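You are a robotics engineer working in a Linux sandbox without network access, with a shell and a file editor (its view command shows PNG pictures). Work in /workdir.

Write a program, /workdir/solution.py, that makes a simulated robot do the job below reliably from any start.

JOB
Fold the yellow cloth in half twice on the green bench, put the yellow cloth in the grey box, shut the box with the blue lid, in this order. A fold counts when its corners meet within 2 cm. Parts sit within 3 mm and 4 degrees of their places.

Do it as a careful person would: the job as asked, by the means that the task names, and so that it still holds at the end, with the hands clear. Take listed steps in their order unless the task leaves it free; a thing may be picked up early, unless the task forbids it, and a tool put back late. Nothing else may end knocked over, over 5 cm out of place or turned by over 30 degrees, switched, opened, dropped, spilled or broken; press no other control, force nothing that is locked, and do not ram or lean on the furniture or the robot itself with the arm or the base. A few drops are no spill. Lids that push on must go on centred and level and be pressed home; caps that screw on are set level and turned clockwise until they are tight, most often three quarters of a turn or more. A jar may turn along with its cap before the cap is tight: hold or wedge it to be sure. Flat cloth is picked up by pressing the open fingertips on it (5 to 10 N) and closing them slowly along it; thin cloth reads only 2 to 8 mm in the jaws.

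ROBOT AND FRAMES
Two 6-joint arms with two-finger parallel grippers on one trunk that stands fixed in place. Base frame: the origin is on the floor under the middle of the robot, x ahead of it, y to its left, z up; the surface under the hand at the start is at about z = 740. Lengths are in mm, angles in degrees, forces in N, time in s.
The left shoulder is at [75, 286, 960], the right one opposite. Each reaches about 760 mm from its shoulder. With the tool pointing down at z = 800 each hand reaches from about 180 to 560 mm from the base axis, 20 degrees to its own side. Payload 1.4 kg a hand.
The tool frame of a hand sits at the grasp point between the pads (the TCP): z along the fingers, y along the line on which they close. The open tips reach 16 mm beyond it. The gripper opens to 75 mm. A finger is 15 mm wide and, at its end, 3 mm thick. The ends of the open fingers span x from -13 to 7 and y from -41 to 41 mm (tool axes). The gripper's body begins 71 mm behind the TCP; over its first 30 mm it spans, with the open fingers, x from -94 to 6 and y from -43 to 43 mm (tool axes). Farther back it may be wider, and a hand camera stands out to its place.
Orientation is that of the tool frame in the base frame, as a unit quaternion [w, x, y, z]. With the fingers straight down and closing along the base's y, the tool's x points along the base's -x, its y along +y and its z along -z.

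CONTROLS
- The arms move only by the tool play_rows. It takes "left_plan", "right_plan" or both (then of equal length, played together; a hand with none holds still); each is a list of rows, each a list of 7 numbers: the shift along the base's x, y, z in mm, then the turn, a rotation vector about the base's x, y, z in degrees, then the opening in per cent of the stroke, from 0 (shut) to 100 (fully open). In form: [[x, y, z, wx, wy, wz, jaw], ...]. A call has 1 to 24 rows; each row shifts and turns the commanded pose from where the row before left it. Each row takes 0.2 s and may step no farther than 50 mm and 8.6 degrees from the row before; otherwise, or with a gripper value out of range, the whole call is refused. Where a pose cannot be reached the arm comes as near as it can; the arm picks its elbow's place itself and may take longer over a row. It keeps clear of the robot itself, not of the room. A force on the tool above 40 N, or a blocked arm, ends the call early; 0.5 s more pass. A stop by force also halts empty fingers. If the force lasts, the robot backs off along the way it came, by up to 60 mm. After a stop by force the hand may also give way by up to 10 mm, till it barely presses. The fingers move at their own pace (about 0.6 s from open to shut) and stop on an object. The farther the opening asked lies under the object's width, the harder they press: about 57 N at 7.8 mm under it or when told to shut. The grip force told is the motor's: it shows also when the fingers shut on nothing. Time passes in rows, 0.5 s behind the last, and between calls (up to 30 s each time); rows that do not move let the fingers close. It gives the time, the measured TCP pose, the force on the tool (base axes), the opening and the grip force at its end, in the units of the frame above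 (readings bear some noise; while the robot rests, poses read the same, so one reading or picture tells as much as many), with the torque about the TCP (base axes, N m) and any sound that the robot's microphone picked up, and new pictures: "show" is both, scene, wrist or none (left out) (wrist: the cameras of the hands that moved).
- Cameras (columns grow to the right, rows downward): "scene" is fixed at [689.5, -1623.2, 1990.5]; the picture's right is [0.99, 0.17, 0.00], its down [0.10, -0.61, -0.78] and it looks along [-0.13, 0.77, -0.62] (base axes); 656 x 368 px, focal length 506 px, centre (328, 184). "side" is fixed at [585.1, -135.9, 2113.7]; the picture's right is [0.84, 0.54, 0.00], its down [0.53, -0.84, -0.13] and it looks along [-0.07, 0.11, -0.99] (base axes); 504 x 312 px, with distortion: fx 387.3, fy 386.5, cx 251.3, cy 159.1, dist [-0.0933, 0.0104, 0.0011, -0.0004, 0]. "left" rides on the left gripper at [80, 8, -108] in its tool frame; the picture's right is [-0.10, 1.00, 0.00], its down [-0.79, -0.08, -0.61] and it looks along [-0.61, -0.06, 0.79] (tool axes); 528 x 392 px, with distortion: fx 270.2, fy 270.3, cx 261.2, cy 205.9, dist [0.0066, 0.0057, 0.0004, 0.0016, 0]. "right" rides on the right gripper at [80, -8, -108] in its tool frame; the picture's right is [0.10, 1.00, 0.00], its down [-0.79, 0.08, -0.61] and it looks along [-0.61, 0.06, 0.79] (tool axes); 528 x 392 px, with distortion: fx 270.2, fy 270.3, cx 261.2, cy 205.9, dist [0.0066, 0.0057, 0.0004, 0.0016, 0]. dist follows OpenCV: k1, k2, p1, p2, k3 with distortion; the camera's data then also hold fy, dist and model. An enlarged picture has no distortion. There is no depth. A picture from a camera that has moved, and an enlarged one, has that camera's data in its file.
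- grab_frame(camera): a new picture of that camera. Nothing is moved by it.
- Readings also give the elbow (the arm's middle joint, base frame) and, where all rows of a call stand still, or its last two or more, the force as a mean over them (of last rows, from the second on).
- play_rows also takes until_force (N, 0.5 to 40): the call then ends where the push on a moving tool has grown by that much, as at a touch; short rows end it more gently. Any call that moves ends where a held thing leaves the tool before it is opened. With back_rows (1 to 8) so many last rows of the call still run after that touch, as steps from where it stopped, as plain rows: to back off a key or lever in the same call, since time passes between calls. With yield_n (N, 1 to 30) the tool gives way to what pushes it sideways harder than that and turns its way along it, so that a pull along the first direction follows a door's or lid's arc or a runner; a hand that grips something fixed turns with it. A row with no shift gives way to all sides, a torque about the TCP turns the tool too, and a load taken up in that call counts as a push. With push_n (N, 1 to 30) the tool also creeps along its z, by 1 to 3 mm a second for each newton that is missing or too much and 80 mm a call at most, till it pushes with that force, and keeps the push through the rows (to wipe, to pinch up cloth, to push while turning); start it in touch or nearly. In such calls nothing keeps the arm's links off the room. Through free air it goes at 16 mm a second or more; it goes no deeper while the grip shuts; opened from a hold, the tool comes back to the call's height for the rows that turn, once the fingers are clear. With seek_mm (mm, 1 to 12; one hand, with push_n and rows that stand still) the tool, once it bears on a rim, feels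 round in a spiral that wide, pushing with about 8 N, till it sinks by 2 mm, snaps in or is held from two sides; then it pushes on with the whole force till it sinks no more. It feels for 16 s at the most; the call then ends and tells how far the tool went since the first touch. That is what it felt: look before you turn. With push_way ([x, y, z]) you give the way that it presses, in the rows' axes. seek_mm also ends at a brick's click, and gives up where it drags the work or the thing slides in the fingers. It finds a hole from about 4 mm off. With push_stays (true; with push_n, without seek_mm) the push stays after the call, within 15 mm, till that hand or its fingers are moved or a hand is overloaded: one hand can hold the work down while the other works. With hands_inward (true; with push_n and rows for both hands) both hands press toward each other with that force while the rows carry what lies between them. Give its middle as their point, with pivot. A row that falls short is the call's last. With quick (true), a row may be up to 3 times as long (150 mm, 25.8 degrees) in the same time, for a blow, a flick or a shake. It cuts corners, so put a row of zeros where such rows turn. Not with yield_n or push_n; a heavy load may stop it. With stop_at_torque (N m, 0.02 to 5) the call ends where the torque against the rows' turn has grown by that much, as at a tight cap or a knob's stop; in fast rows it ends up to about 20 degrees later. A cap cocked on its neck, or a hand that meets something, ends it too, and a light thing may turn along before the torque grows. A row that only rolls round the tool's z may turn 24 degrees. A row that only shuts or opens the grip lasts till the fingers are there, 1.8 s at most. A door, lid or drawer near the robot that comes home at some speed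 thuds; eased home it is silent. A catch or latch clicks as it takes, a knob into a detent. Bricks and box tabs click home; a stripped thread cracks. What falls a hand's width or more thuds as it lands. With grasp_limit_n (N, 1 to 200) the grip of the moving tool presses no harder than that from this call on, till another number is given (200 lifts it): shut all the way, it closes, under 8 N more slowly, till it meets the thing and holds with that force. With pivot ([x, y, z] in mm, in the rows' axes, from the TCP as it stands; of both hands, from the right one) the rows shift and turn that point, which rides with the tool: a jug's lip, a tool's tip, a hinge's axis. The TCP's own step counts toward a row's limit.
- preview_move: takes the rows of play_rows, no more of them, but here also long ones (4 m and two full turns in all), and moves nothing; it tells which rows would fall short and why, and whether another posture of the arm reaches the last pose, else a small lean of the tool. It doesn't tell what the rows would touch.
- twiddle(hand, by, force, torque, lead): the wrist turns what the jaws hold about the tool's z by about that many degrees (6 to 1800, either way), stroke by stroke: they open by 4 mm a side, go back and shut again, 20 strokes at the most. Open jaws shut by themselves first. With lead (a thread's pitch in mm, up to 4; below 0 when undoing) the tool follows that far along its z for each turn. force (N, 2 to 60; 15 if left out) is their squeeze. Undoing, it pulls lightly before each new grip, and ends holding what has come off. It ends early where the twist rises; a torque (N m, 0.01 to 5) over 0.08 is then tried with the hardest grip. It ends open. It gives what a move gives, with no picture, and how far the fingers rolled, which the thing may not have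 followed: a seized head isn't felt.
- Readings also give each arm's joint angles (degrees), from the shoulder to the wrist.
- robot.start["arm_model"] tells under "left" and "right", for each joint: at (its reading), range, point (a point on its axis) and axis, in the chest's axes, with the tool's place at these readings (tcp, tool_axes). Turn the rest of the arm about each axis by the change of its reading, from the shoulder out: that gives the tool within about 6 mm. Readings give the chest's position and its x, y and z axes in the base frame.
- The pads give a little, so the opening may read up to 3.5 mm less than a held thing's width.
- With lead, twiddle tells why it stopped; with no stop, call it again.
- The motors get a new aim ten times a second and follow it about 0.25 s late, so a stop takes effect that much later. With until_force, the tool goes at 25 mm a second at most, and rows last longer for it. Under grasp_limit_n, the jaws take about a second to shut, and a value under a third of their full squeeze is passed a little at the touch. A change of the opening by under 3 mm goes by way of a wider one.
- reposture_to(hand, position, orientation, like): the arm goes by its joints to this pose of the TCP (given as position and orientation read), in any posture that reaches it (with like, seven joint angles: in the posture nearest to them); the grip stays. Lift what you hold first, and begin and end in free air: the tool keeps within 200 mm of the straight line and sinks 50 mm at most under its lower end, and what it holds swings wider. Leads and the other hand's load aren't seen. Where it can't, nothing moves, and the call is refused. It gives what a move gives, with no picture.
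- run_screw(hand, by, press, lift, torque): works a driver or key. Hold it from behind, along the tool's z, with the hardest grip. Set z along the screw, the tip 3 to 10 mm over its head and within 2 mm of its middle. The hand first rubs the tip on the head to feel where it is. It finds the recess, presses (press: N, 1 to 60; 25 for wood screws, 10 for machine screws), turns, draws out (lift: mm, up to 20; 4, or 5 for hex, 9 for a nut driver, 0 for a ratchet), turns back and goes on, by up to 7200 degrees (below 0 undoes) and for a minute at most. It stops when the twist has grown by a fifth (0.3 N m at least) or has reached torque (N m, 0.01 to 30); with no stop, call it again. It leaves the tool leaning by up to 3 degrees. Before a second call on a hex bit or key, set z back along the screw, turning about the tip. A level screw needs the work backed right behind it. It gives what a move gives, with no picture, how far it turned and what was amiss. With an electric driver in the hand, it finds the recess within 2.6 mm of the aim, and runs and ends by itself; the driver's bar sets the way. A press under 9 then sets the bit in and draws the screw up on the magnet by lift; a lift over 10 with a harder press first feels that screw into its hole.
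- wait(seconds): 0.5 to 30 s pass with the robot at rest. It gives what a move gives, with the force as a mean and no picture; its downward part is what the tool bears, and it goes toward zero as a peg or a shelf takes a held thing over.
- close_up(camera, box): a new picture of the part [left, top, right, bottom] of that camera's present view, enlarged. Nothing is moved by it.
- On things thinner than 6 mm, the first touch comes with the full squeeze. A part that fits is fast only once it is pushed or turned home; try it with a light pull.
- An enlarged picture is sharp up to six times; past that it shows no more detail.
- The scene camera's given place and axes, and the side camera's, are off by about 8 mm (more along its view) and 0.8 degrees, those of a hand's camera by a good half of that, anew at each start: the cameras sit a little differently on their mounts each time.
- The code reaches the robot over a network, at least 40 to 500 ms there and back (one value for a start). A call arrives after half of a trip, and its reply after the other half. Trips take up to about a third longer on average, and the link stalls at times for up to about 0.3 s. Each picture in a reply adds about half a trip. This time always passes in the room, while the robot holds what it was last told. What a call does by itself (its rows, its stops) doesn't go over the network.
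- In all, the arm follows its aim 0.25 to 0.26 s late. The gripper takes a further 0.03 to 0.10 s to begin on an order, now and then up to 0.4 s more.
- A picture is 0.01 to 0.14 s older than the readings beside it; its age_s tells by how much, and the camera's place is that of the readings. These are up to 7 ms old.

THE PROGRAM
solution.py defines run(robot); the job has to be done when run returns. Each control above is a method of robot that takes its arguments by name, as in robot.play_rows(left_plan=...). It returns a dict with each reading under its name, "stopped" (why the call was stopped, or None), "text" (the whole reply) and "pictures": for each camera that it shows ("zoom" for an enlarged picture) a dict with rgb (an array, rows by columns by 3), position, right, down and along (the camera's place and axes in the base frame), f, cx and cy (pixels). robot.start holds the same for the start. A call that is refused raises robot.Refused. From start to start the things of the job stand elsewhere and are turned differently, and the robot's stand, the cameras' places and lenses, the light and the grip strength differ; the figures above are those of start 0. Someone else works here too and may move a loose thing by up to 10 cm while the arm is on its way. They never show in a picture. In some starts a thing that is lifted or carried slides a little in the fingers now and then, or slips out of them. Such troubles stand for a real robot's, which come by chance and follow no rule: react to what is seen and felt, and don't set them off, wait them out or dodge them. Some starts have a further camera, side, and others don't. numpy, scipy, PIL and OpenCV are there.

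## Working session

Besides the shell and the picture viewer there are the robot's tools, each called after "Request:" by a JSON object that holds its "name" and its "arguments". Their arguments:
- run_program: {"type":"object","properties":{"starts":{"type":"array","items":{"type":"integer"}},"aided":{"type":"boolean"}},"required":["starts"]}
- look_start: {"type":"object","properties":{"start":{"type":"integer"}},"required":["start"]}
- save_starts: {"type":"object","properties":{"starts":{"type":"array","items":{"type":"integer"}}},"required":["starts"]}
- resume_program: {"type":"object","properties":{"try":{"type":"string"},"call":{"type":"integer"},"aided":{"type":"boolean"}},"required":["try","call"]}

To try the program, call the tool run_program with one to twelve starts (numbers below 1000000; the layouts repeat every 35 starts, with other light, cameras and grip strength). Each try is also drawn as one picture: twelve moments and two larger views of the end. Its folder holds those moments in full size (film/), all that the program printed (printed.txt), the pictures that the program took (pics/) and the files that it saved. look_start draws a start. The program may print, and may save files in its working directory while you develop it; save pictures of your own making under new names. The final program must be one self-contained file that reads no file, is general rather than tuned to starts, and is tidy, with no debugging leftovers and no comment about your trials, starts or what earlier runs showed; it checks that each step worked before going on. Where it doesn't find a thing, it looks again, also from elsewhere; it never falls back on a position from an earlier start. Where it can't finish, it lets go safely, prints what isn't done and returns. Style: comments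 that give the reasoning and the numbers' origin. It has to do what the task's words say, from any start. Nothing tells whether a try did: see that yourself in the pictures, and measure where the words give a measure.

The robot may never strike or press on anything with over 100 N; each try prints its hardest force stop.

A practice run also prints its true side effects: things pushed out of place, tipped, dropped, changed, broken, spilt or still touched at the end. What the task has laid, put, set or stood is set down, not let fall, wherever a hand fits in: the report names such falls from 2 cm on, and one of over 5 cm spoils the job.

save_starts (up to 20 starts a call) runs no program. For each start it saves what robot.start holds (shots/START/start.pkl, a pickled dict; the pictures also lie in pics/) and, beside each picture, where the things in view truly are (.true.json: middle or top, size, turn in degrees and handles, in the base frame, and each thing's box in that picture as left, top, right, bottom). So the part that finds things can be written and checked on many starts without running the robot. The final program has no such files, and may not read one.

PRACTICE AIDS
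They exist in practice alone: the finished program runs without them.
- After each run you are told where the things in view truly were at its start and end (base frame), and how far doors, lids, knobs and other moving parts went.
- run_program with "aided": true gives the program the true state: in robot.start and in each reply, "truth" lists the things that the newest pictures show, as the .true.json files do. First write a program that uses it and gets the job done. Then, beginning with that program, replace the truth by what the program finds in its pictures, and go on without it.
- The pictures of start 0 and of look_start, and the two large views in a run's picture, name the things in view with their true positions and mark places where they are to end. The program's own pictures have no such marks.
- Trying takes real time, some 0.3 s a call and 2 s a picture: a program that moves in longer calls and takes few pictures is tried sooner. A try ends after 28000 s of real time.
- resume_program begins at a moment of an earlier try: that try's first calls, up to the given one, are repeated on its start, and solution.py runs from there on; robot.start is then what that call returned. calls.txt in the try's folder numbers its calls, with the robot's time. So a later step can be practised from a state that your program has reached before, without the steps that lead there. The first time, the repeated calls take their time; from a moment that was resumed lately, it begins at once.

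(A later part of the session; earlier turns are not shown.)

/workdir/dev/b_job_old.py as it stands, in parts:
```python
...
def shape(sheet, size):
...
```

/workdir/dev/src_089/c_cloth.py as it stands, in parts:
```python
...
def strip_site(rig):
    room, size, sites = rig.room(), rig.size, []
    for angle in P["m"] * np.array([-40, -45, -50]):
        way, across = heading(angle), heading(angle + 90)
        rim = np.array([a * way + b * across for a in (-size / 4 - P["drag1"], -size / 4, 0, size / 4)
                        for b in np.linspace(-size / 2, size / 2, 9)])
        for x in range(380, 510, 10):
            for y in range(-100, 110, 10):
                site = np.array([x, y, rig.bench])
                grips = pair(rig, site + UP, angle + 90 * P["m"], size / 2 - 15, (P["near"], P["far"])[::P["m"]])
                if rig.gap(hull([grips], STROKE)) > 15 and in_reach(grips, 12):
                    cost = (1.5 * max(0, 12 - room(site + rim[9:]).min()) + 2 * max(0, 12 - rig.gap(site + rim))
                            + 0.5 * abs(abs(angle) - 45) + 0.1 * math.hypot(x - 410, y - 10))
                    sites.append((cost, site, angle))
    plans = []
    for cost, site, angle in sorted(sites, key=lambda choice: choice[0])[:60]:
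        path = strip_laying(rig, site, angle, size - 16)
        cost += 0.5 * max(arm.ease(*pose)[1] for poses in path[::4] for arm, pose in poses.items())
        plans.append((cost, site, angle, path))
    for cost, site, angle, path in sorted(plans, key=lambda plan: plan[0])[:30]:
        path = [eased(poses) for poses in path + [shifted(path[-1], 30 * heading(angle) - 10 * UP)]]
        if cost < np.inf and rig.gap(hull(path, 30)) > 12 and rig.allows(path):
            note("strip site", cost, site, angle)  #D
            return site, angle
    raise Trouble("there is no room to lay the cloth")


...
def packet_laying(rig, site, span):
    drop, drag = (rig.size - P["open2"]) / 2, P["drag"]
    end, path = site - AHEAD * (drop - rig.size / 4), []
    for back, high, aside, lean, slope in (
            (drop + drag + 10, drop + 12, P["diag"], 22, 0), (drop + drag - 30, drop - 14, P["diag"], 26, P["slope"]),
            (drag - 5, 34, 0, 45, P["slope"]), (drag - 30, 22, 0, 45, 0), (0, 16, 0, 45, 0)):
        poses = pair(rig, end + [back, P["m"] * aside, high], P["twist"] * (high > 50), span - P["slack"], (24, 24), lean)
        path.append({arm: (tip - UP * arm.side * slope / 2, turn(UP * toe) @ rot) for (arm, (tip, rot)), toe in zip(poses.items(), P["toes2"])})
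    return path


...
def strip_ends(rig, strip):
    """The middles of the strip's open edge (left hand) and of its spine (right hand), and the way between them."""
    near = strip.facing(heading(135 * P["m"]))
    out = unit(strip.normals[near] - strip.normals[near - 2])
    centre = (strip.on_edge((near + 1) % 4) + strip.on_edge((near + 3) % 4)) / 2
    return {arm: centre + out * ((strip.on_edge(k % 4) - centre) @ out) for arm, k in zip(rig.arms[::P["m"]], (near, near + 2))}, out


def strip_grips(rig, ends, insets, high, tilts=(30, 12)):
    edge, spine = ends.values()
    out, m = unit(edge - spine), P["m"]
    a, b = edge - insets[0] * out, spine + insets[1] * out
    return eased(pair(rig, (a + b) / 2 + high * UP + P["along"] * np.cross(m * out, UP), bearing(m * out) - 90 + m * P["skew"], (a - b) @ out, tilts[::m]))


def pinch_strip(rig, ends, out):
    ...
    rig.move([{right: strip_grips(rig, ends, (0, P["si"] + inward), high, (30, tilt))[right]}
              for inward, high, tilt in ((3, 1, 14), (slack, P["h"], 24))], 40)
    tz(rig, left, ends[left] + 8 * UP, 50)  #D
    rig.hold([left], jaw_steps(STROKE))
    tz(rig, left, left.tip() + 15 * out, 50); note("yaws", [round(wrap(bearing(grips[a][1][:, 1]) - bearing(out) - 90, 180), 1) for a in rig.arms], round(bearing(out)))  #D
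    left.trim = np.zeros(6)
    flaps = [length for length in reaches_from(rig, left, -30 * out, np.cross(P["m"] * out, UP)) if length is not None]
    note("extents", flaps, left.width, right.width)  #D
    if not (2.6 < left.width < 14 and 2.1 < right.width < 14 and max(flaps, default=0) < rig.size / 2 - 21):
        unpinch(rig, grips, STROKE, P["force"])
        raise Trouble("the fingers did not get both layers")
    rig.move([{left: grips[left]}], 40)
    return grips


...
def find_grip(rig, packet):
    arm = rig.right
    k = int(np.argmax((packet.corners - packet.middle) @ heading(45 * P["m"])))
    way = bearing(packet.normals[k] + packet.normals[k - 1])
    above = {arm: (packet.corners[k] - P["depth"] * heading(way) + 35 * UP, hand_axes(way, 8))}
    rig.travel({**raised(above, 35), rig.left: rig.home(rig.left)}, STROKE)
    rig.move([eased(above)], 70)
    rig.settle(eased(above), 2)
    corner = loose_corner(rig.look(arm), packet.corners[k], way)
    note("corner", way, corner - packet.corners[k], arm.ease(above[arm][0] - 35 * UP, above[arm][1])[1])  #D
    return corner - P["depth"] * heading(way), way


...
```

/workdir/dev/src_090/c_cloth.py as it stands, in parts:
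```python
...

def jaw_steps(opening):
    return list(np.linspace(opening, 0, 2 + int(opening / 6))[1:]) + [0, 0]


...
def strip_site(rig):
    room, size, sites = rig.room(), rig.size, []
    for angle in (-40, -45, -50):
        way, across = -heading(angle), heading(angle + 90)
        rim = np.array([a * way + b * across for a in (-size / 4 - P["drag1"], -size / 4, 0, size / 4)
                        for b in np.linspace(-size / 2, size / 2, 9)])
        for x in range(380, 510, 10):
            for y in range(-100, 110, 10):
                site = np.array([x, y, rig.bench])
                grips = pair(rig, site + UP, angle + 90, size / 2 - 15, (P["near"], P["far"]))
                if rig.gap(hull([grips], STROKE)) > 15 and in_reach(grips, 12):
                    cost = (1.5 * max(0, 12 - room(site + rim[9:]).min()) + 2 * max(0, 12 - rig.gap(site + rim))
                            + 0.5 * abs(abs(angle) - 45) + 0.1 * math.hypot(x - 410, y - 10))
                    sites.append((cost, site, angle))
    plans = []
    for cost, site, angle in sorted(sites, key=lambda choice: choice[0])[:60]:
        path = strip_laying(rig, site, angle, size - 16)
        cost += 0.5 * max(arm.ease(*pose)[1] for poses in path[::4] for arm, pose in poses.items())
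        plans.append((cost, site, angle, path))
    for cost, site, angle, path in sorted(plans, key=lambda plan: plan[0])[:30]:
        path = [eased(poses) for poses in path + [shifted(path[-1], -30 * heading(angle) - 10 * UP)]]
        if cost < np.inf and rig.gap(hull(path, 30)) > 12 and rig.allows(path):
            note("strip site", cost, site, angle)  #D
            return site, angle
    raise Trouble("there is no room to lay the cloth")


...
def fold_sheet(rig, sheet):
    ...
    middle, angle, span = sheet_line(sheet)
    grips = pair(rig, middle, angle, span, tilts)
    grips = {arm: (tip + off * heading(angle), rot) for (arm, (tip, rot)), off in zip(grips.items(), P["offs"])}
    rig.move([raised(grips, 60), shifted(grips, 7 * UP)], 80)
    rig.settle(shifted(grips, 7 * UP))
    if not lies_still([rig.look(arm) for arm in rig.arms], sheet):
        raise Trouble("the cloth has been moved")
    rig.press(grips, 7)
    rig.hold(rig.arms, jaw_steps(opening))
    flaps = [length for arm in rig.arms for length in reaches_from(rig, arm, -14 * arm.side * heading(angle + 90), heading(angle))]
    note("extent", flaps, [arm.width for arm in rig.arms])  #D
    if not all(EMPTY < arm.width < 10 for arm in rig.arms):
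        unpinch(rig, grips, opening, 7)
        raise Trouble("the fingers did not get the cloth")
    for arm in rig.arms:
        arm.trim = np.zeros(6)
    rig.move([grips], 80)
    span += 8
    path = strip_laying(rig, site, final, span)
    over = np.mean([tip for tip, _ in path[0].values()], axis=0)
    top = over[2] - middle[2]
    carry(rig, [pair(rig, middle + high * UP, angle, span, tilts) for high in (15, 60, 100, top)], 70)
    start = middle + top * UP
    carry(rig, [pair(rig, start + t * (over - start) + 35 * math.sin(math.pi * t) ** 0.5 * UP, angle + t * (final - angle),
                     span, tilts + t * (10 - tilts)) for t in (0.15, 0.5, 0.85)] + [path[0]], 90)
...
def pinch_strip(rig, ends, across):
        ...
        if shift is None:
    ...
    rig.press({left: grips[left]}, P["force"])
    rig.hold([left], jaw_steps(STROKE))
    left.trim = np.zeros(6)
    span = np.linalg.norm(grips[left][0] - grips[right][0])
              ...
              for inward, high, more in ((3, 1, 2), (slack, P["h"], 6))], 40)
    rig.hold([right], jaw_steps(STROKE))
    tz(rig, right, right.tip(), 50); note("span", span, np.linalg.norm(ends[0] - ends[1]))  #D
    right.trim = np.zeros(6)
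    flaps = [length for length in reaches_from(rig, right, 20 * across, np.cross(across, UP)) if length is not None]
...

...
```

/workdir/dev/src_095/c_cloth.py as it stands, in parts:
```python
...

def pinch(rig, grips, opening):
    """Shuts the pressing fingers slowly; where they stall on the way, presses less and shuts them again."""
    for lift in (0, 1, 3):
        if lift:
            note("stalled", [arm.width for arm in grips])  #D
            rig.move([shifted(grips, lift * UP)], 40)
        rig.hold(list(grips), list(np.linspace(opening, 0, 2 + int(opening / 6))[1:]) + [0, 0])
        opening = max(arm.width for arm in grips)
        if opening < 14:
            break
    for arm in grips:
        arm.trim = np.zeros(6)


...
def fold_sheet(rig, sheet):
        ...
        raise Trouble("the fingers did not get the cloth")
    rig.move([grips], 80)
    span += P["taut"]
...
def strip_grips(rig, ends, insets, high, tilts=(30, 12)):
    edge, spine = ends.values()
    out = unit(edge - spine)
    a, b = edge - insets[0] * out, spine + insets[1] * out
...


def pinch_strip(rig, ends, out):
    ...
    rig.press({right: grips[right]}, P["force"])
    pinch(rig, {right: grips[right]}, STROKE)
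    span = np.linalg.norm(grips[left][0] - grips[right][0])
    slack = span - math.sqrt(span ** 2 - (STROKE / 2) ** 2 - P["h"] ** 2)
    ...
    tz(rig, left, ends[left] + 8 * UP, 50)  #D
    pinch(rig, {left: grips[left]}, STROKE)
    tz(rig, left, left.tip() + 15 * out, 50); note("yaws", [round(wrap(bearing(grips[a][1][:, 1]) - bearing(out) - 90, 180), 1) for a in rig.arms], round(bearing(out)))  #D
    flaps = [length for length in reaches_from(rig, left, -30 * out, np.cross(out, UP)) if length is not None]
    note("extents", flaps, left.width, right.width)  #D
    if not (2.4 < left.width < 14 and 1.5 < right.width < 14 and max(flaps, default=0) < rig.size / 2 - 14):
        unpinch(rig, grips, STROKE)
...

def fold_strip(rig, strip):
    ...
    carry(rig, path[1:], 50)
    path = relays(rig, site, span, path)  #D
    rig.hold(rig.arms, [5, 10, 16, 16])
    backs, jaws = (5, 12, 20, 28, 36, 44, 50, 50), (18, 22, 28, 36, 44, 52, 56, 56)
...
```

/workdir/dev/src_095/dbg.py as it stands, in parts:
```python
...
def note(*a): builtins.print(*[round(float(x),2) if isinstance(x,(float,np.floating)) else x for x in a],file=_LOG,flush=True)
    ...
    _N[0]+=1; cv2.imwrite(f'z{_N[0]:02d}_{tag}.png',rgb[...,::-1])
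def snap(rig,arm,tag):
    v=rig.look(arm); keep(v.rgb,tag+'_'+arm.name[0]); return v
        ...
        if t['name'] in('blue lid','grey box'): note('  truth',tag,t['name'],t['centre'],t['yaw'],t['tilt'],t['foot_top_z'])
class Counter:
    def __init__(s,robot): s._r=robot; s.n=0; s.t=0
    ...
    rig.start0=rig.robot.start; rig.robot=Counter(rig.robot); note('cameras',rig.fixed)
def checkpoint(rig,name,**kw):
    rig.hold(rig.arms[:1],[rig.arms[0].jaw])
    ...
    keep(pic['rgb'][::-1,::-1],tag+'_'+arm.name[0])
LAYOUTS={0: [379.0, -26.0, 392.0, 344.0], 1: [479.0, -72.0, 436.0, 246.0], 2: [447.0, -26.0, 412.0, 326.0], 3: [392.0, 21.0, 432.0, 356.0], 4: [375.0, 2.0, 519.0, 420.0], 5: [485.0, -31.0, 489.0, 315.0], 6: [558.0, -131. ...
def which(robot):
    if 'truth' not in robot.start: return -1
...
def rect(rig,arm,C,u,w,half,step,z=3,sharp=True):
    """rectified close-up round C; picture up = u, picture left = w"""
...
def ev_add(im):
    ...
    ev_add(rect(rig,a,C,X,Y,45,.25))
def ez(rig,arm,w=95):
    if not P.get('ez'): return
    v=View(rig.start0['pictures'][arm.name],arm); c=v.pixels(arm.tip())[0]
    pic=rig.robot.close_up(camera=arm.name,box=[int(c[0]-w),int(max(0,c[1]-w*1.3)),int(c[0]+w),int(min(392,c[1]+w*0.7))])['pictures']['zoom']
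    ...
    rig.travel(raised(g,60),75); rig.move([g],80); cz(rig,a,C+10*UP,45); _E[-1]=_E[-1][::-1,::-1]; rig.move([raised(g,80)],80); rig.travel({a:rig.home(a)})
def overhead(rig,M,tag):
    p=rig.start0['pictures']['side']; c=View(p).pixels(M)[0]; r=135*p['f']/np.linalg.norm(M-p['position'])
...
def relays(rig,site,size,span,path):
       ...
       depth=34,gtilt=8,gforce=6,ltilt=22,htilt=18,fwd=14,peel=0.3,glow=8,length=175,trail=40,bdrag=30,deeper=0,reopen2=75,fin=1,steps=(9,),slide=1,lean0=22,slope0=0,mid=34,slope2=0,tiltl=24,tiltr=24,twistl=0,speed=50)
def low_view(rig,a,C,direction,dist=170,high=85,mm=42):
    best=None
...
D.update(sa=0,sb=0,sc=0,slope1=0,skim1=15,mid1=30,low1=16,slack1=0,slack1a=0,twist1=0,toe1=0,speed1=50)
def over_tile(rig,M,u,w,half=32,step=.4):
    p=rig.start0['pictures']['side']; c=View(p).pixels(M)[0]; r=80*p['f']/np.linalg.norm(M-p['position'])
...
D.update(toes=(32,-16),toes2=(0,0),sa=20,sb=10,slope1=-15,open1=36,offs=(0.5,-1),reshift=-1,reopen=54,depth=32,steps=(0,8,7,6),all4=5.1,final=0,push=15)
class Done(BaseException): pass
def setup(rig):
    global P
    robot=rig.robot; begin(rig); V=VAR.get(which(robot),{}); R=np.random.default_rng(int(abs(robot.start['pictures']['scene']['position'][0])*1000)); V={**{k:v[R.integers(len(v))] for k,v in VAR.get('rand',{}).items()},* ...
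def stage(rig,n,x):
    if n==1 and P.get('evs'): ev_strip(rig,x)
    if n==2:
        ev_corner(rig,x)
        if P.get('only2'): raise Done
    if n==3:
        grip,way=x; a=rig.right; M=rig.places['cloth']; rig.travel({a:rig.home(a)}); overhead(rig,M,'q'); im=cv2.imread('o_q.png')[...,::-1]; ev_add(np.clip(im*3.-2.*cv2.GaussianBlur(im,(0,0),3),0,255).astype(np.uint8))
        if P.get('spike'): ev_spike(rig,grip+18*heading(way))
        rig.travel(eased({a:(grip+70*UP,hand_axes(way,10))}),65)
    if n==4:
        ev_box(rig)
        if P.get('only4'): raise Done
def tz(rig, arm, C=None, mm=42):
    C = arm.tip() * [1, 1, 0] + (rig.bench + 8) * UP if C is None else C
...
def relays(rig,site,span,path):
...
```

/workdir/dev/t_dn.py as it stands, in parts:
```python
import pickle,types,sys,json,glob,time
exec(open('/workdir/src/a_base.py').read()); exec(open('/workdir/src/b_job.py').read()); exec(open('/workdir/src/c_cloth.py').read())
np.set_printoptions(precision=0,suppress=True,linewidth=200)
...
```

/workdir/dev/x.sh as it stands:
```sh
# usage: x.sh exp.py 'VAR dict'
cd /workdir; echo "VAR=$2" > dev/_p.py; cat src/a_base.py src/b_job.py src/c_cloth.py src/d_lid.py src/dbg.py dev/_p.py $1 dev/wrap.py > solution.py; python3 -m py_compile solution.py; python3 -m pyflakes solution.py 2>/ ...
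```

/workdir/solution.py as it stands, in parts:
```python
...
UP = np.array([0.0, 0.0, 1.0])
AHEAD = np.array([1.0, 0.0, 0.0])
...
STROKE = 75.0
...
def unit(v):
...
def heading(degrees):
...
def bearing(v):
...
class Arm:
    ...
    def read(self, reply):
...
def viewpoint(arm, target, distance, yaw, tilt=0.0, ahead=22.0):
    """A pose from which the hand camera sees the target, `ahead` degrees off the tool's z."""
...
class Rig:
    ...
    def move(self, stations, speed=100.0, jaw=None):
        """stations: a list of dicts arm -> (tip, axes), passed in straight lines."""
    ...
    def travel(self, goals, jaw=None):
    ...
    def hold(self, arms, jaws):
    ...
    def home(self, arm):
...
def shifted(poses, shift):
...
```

View /workdir/dev/m.png

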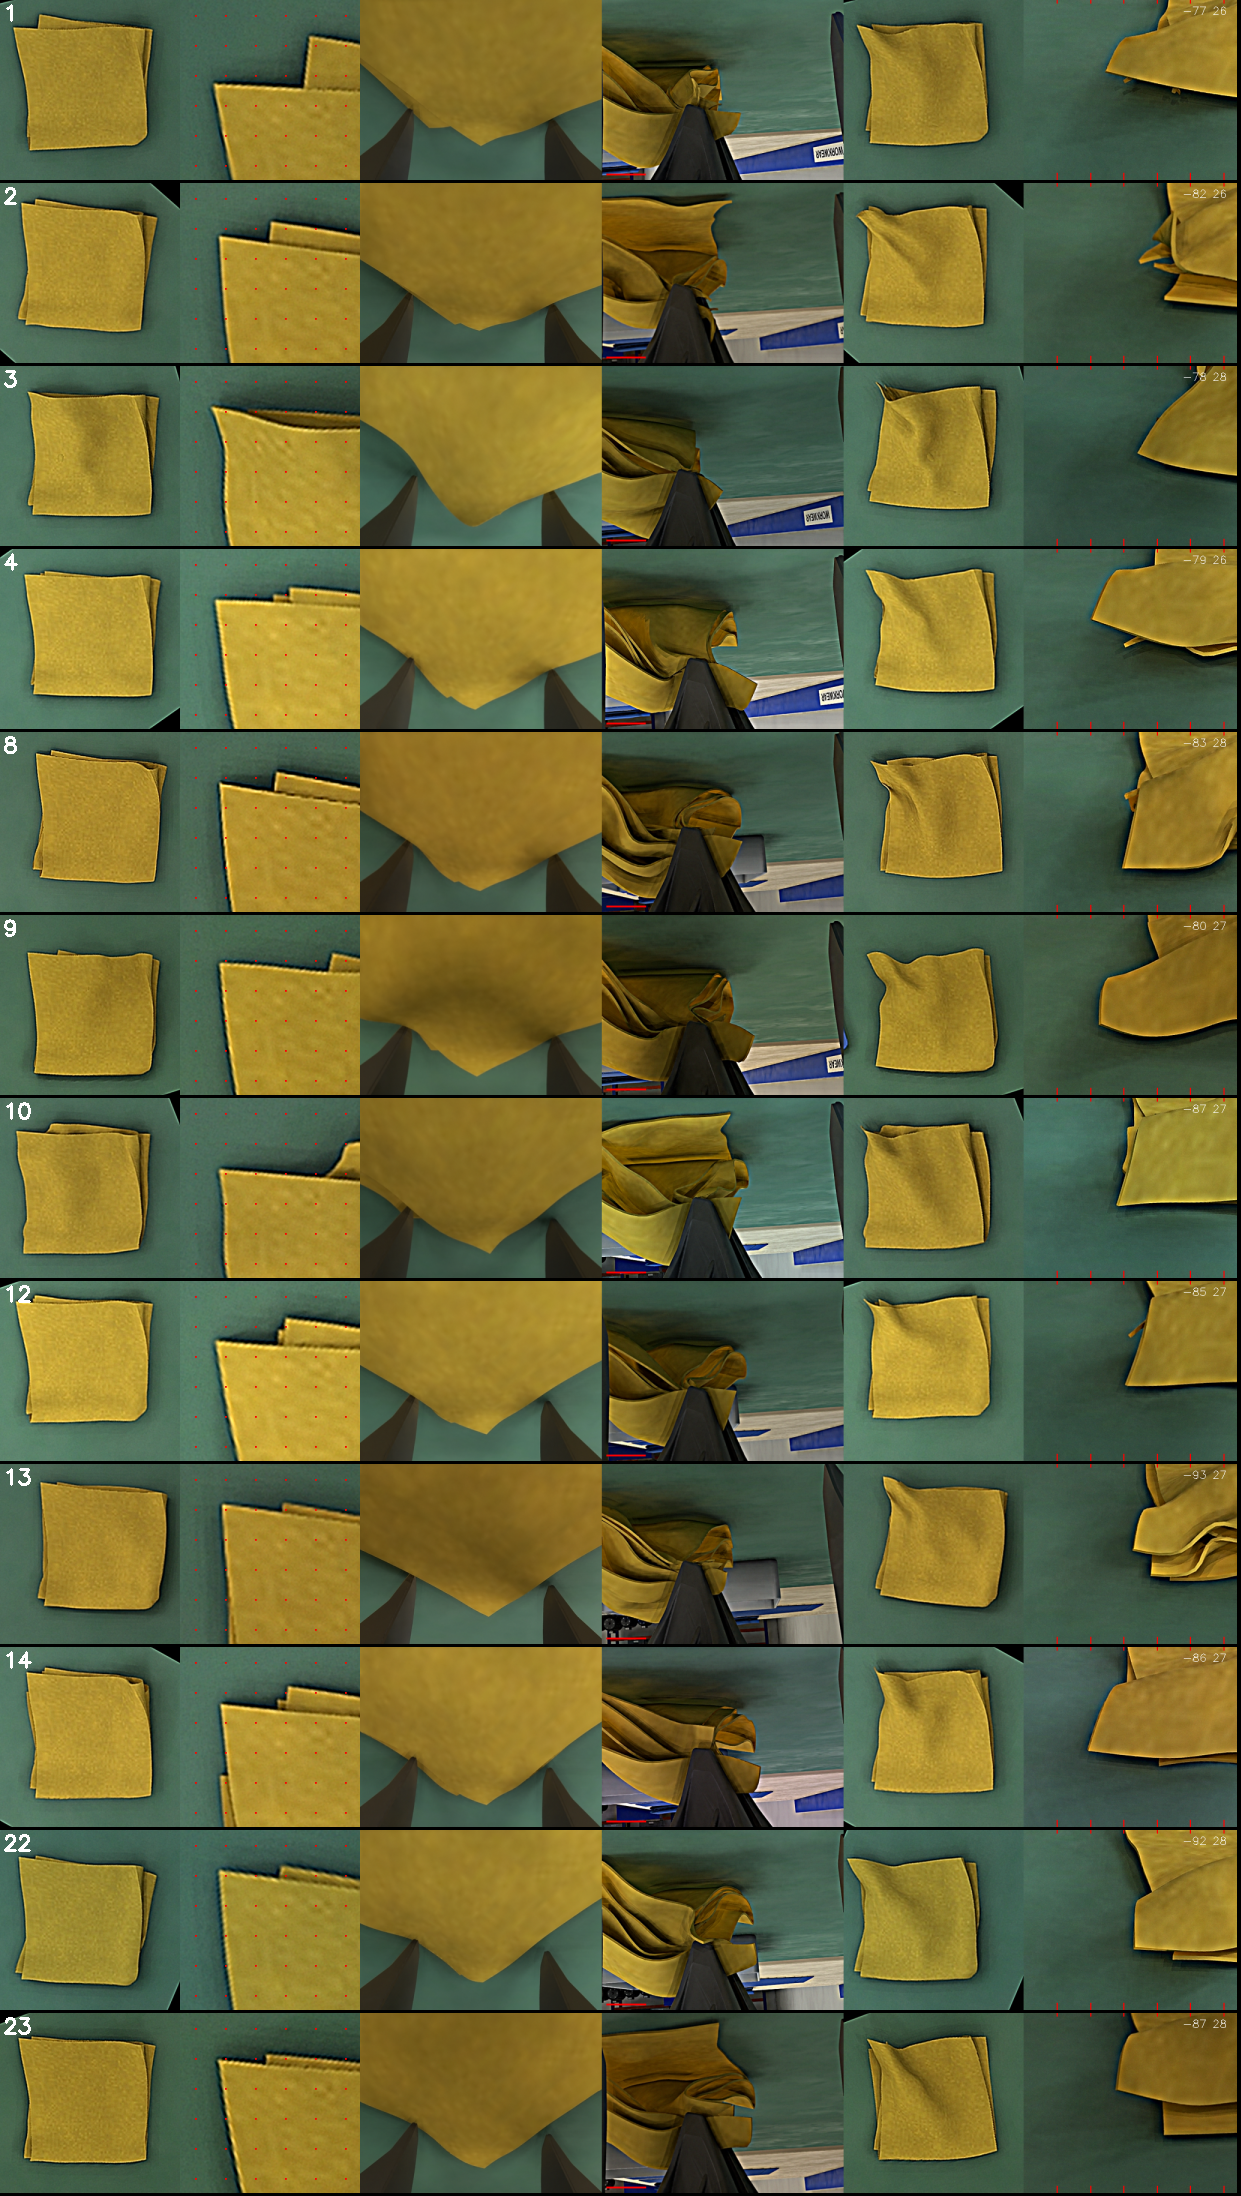

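```bash
cd /workdir; for n in $(seq 70 90); do d=$(ls -d runs/0${n}_* | head -1); echo "$n: $(grep -c 'evs=1' $d/solution.py) $(ls $d | grep -c '^s_')"; done | tr '\n' ' '; python3 - <<'E'
import cv2,numpy as np,glob
ims=[]
for s in (1,2,3,4,8,9,10,12):
    im=cv2.imread(f'/workdir/runs/087_start{s}/z01_inspect_l.png')
    im=np.clip(im*3.-2.*cv2.GaussianBlur(im,(0,0),3),0,255).astype(np.uint8)
    cv2.putText(im,str(s),(3,20),0,.7,(255,255,255),2); ims.append(im)
cv2.imwrite('/workdir/dev/m.png',np.vstack([np.hstack(ims[:4]),np.hstack(ims[4:])]))
E
```

```text
70: 0 0 71: 0 0 72: 0 0 73: 0 0 74: 0 0 75: 0 0 76: 0 0 77: 0 0 78: 0 0 79: 0 0 80: 0 10 81: 0 0 82: 0 0 83: 0 0 84: 0 0 85: 0 11 86: 0 0 87: 0 0 88: 0 0 89: 0 0 90: 1 7 
```

View /workdir/dev/m.png

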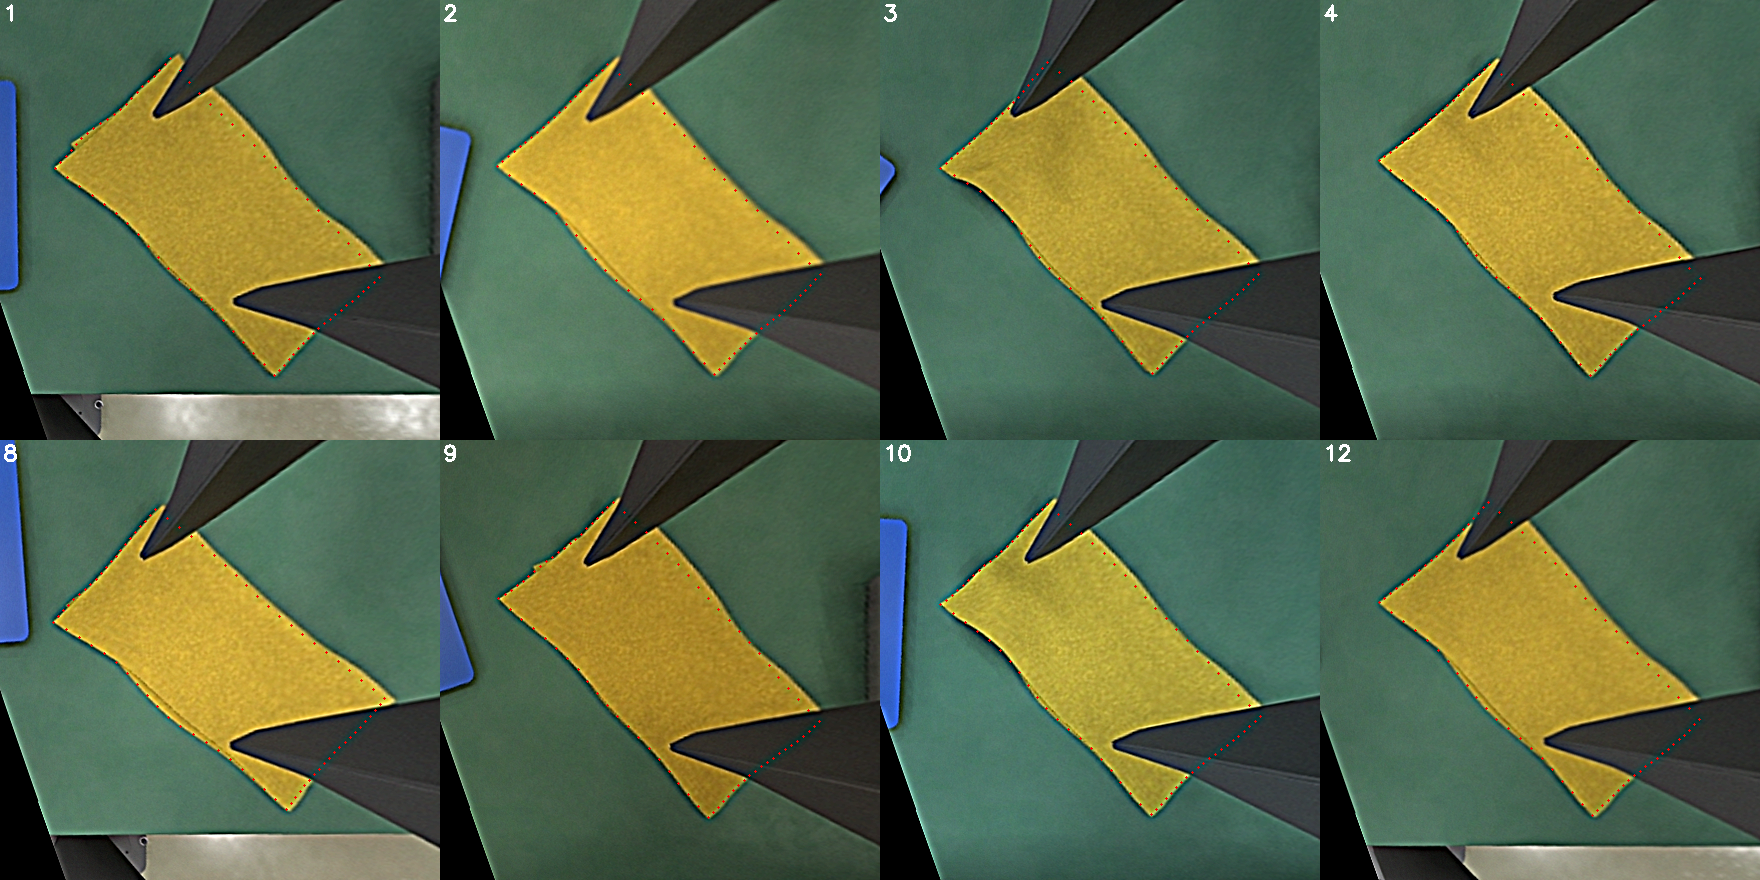

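```bash
cd /workdir; sed -n '/^VAR=/,$p' runs/086_start1/solution.py | head -70; S=.55 python3 dev/ev.py 086 0 12
```

```text
VAR={**{k:dict(ex=8,i=5) for k in (0,1,2)},**{k:dict(ex=12,i=6) for k in (3,4,7)},**{k:dict(ex=12,i=8) for k in (8,9,10)},**{k:dict(ex=16,i=8) for k in (12,13,14)}}
def let_go(rig): raise Done
D.update(only2=1,diag=0,along=0,open2=40,ex=10,i=6,si=7,force=6,low=0,near=30,drag=70)
_fs=fold_sheet
def fold_sheet(rig,sheet):
    P['offs']=(0.5-P['ex']/2,-1-P['ex']/2); _fs(rig,sheet)
def pinch_strip(rig, ends, out):
    left, right = ends; T=(P['near'],12)
    near = strip_grips(rig, ends, (-6, -4), 26,T)
    rig.move([near], 80, P['open2'])
    rig.settle(near, 2)
    for arm, inward in zip(ends, (-out, out)):
        shift = edge_shift(rig.look(arm), ends[arm], inward, 25, 1)
        note("edge again", arm.name, shift)
        if shift is None:
            raise Trouble("the cloth has been moved")
        ends[arm] = ends[arm] + shift * inward
    grips = strip_grips(rig, ends, (P["i"], P["si"]), 1,T)
    rig.move([shifted(grips, 9 * UP)], 60)
    rig.settle(shifted(grips, 9 * UP))
    rig.press(grips, P["force"])
    tz(rig, left, ends[left] + 4 * UP, 32)
    rig.hold(rig.arms, jaw_steps(P['open2']))
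    tz(rig, left, left.tip() + 5 * out+4*UP, 32); tz(rig,right,right.tip()+4*UP,32)
    flaps = [length for a,d in ((left,-30),(right,30)) for length in reaches_from(rig, a, d * out, np.cross(P["m"] * out, UP))]
    note("extents", flaps, left.width, right.width)
    left.trim = np.zeros(6); right.trim=np.zeros(6)
    if min(left.width,right.width)<EMPTY: raise Trouble('missed')
    rig.move([grips], 40)
    return grips

_run=run
def run(robot):
    import traceback
    try: _run(robot)
    except Done: pass
    except BaseException as e: note('TROUBLE crash',repr(e),[f'{f.name}:{f.lineno}' for f in traceback.extract_tb(e.__traceback__)][1:])
```

View /workdir/dev/m.png

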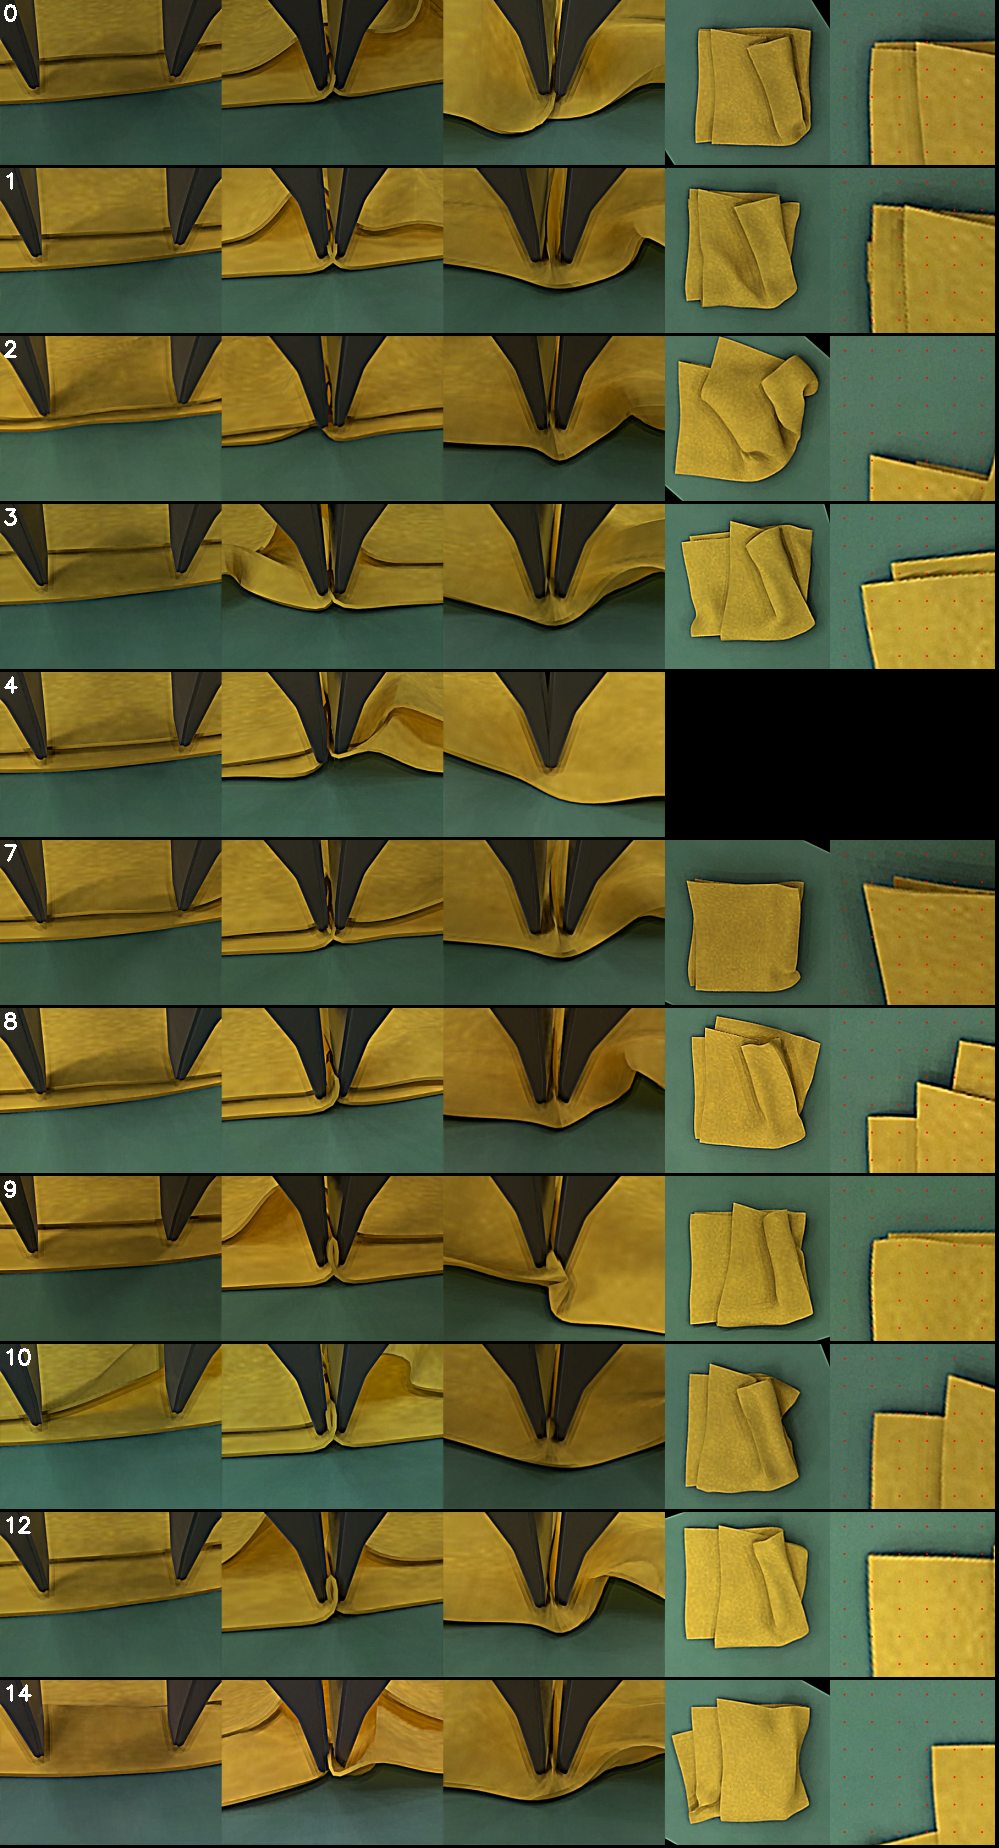

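```bash
cd /workdir; for d in $(ls -dv runs/090_*); do echo "${d##*start}: $(grep -E 'VAR|^extents|TROUBLE|edge again' $d/log.txt | cut -c1-90| tr '\n' '|')"; done; sed -n '/^VAR=/,$p' runs/090_start1/solution.py | head -12;  S=.5 python3 dev/ev.py 090 0 12
```

```text
1: VAR {'i': 16}|edge again left 1.7|edge again right 3.8|extents [119.0, 116.0] 2.8 2.5|TROUBLE fold the fingers did not get both layers|
2: VAR {'i': 16}|edge again left 8.29|edge again right -3.1|extents [124.0] 2.5 3.1|
3: VAR {'i': 16}|edge again left 8.68|edge again right -6.05|extents [138.0, 119.0] 2.5 2.4|TROUBLE fold the fingers did not get both layers|
4: VAR {'i': 16}|edge again left 6.25|edge again right 2.84|extents [117.0, 116.0] 3.4 3.2|
8: VAR {'i': 23}|edge again left 1.43|edge again right 2.99|extents [145.0] 0.0 2.2|TROUBLE fold the fingers did not get both layers|
9: VAR {'i': 23}|edge again left 5.08|edge again right 4.96|extents [119.0, 117.0] 3.1 3.3|
10: VAR {'i': 23}|edge again left 7.68|edge again right -2.9|extents [126.0, 124.0] 3.5 3.3|
12: VAR {'i': 23}|edge again left 4.33|edge again right 2.86|extents [122.0, 134.0] 3.0 2.3|TROUBLE fold the fingers did not get both layers|
13: VAR {'i': 30, 'near': 34}|edge again left 8.44|edge again right 4.78|extents [120.0] 3.2 3.0|
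14: VAR {'i': 30, 'near': 34}|edge again left 6.62|edge again right 4.71|extents [112.0] 4.4 7.1|
22: VAR {'i': 30, 'near': 34}|edge again left 7.45|edge again right 2.44|extents [124.0, 139.0] 8.4 9.3|
23: VAR {'i': 30, 'near': 34}|edge again left 6.7|edge again right -2.74|extents [126.0, 136.0] 4.7 3.3|
VAR={**{k:dict(i=16) for k in (1,2,3,4)},**{k:dict(i=23) for k in (8,9,10,12)},**{k:dict(i=30,near=34) for k in (13,14,22,23)}}
def let_go(rig): raise Done
D.update(only2=1,evs=1)
A=dict(sa=20,sb=10,slope1=-15); B=dict(sa=-20,sb=-10,slope1=15); T=dict(toes=(32,-16)); U=dict(toes=(-32,16))
D['relays1']=dict(T=T,U=U,A=A,B=B)

_run=run
def run(robot):
    import traceback
    try: _run(robot)
    except Done: pass
    except BaseException as e: note('TROUBLE crash',repr(e),[f'{f.name}:{f.lineno}' for f in traceback.extract_tb(e.__traceback__)][1:])
```

View /workdir/dev/m.png

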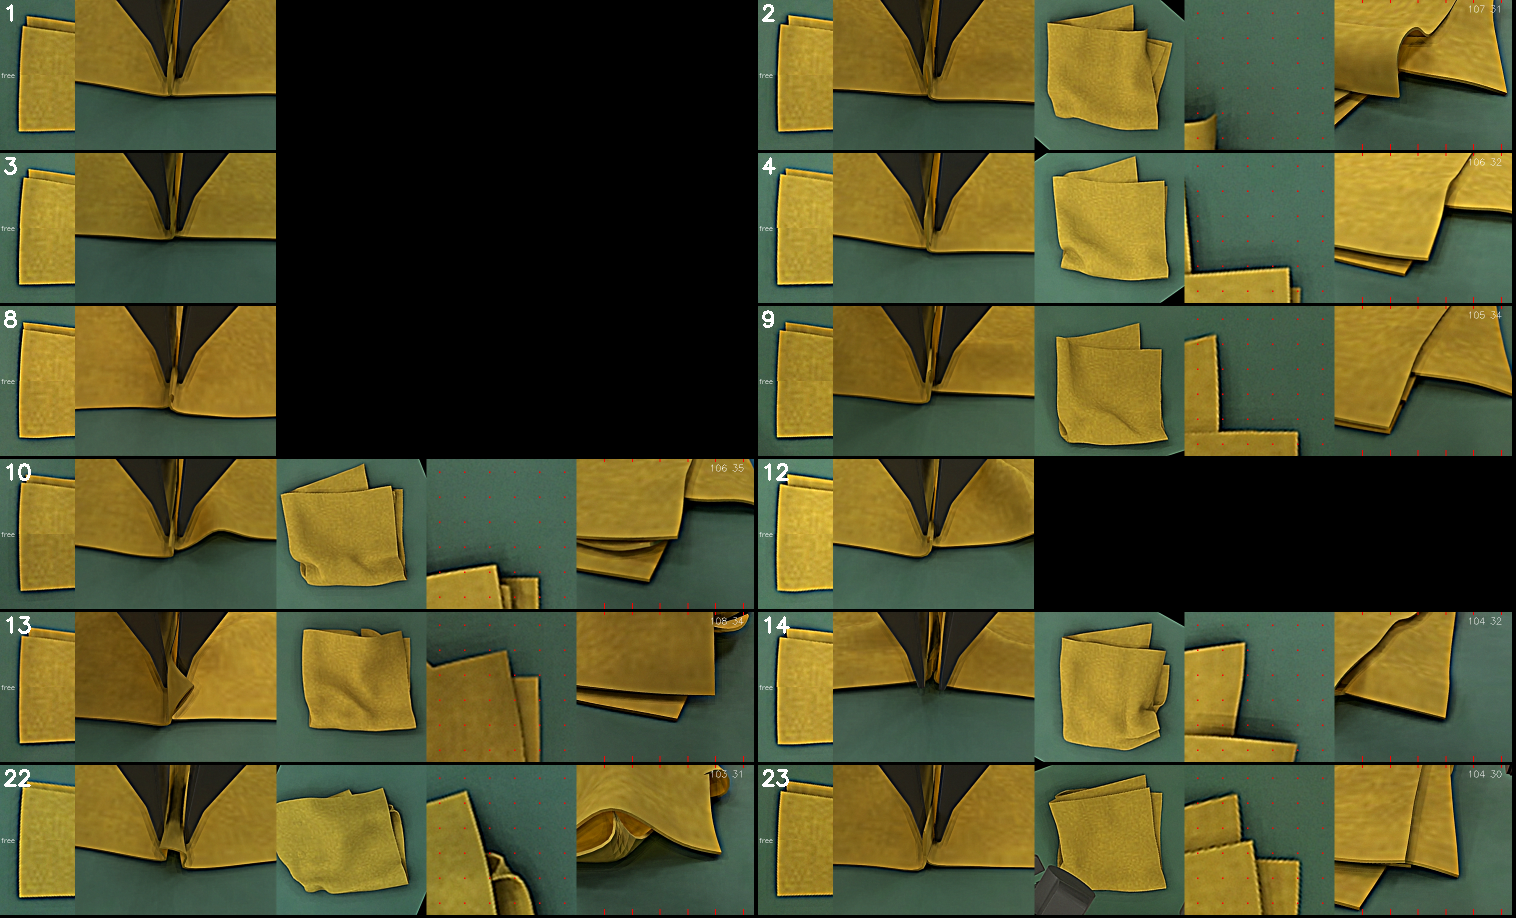

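```bash
cd /workdir; cp dev/src_089/c_cloth.py src/c_cloth.py; python3 - <<'E'
import re
s=open('src/c_cloth.py').read()
s=s.replace('''def jaw_steps(opening):
    return list(np.linspace(opening, 0, 2 + int(opening / 6))[1:]) + [0, 0]
''','''def pinch(rig, grips, opening):
    """Shuts the pressing fingers slowly; where they stall on the way, presses less and shuts them again."""
    for lift in (0, 2):
        if lift:
            note("stalled", [arm.width for arm in grips])  #D
            rig.move([shifted(grips, lift * UP)], 40)
        rig.hold(list(grips), list(np.linspace(opening, 0, 2 + int(opening / 6))[1:]) + [0, 0])
        opening = max(arm.width for arm in grips)
        if opening < 14:
            break
    for arm in grips:
        arm.trim = np.zeros(6)
''')
s=s.replace('''    rig.hold(rig.arms, jaw_steps(opening))
''','''    pinch(rig, grips, opening)
''').replace('''    for arm in rig.arms:
        arm.trim = np.zeros(6)
    rig.move([grips], 80)''','''    rig.move([grips], 80)''')
s=s.replace('''    rig.hold([right], jaw_steps(STROKE))
    right.trim = np.zeros(6)
''','''    pinch(rig, {right: grips[right]}, STROKE)
''').replace('''    rig.hold([left], jaw_steps(STROKE))
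''','''    pinch(rig, {left: grips[left]}, STROKE)
''').replace('''    left.trim = np.zeros(6)
    flaps''','''    flaps''')
s=s.replace('P["m"] * np.array([-40, -45, -50])','(-40, -45, -50)').replace('90 * P["m"]','90').replace('[::P["m"]]','').replace('P["m"] * aside','aside').replace('135 * P["m"]','135').replace('P["m"] * out','out').replace('45 * P["m"]','45')
s=s.replace('''    out, m = unit(edge - spine), P["m"]''','''    out = unit(edge - spine)''').replace('P["along"] * np.cross(m * out, UP), bearing(m * out) - 90 + m * P["skew"], (a - b) @ out, tilts[::m])','P["along"] * np.cross(out, UP), bearing(out) - 90, (a - b) @ out, tilts)')
s=s.replace('2.6 < left.width < 14 and 2.1 < right.width < 14 and max(flaps, default=0) < rig.size / 2 - 21','2.4 < left.width < 14 and 1.5 < right.width < 14 and max(flaps, default=0) < rig.size / 2 - 14')
s=s.replace('    path = relays(rig, site, span, path)  #D\n','')
open('src/c_cloth.py','w').write(s)
d=open('dev/src_089/dbg.py').read()
def fn(name,last=True):
    ms=list(re.finditer(r'^def '+name+r'\(.*?(?=^\S)',d+'\nX',re.S|re.M)); return ms[-1].group(0).rstrip()+'\n'
head=d[:d.index('def snap(')]
lay=d[d.index('LAYOUTS='):d.index('def which')]
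cnt=d[d.index('class Counter'):d.index('def checkpoint')]
out=head+''.join(fn(n) for n in('show','truth','draw'))+cnt+lay+'_E=[]\n'+''.join(fn(n) for n in('which','rect','ev_add','cz','overhead','low_view','over_tile','tz','ez','setup'))
out=out.replace("def ez(rig,arm,w=95):\n    if not P.get('ez'): return\n","def ez(rig,arm,w=95):\n")
out+='''class Done(BaseException): pass
def stage(rig,n,x): pass
def sharp(im,s=3): return np.clip(im*3.-2.*cv2.GaussianBlur(im,(0,0),s),0,255).astype(np.uint8)
def dotted(im,n=50):
    for k in range(n//2,im.shape[0],n):
        for j in range(n//2,im.shape[1],n): im[k:k+3,j:j+3]=(255,0,0)
    return im
def whole(rig,M):
    overhead(rig,M,'e'); ev_add(sharp(cv2.imread('o_e.png')[...,::-1]))
def homes(rig): rig.travel({b:rig.home(b) for b in rig.arms})
def top_view(rig,C,yaw=30):
    a=rig.right
    rig.travel({a:viewpoint(a,C,220,yaw,-18,18)},75); rig.hold([a],[75])
    ev_add(rect(rig,a,C,AHEAD,heading(90),37.5,.25,5))
D=dict(drag1=30,push=15,down=6,toes=(32,-16),toes2=(0,0),sa=20,sb=10,slope1=-15,open1=36,offs=(0.5,-1),near=30,far=12,open2=75,drag=70,diag=0,slope=0,twist=0,slack=0,
       along=0,i=13,si=7,f=4,force=6,h=25,depth=32,steps=(0,8,7,6),all4=5.1,cross=62,end=78)
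'''
open('src/dbg.py','w').write(out)
E
grep -n 'P\["m"\]' src/*.py; grep -n "def pinch_strip" -A36 src/c_cloth.py; sed -n '/^def setup/,/^class Done/p' src/dbg.py; grep -n "^D.update" runs/087_start1/solution.py | tail -3
```

```text
206:def pinch_strip(rig, ends, out):
207-    left, right = ends
208-    near = strip_grips(rig, ends, (-6, -4), 26)
209-    rig.move([near], 80)
210-    rig.settle(near, 2)
211-    for arm, inward in zip(ends, (-out, out)):
212-        shift = edge_shift(rig.look(arm), ends[arm], inward, 40, 1)
213-        note("edge again", arm.name, shift)  #D
214-        if shift is None:
215-            raise Trouble("the cloth has been moved")
216-        ends[arm] = ends[arm] + shift * inward
217-    insets = P["i"], P["si"]
218-    grips = strip_grips(rig, ends, insets, 1)
219-    rig.move([shifted(grips, 9 * UP)], 60)
220-    rig.settle(shifted(grips, 9 * UP))
221-    rig.press({left: grips[left]}, P["f"])
222-    rig.press({right: grips[right]}, P["force"])
223-    pinch(rig, {right: grips[right]}, STROKE)
224-    span = np.linalg.norm(grips[left][0] - grips[right][0])
225-    slack = span - math.sqrt(span ** 2 - (STROKE / 2) ** 2 - P["h"] ** 2)
226-    rig.move([{right: strip_grips(rig, ends, (0, P["si"] + inward), high, (30, tilt))[right]}
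227-              for inward, high, tilt in ((3, 1, 14), (slack, P["h"], 24))], 40)
228-    tz(rig, left, ends[left] + 8 * UP, 50)  #D
229-    pinch(rig, {left: grips[left]}, STROKE)
230-    tz(rig, left, left.tip() + 15 * out, 50); note("yaws", [round(wrap(bearing(grips[a][1][:, 1]) - bearing(out) - 90, 180), 1) for a in rig.arms], round(bearing(out)))  #D
231-    flaps = [length for length in reaches_from(rig, left, -30 * out, np.cross(out, UP)) if length is not None]
232-    note("extents", flaps, left.width, right.width)  #D
233-    if not (2.4 < left.width < 14 and 1.5 < right.width < 14 and max(flaps, default=0) < rig.size / 2 - 14):
234-        unpinch(rig, grips, STROKE, P["force"])
235-        raise Trouble("the fingers did not get both layers")
236-    rig.move([{left: grips[left]}], 40)
237-    return grips
238-
239-
240-def fold_strip(rig, strip):
241-    if rig.places["box"] is None:
242-        locate(rig, BOX, rig.right)
def setup(rig):
    global P
    robot=rig.robot; begin(rig); V=VAR.get(which(robot),{}); R=np.random.default_rng(int(abs(robot.start['pictures']['scene']['position'][0])*1000)); V={**{k:v[R.integers(len(v))] for k,v in VAR.get('rand',{}).items()},**V}; P={**D,**VAR.get('all',{}),**V}; note('VAR',V)
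class Done(BaseException): pass
1674:D.update(m=1)
1684:D.update(open2=75)
1687:D.update(diag=0,along=0,low=0,axis=45,gd=40,drag=70)
```

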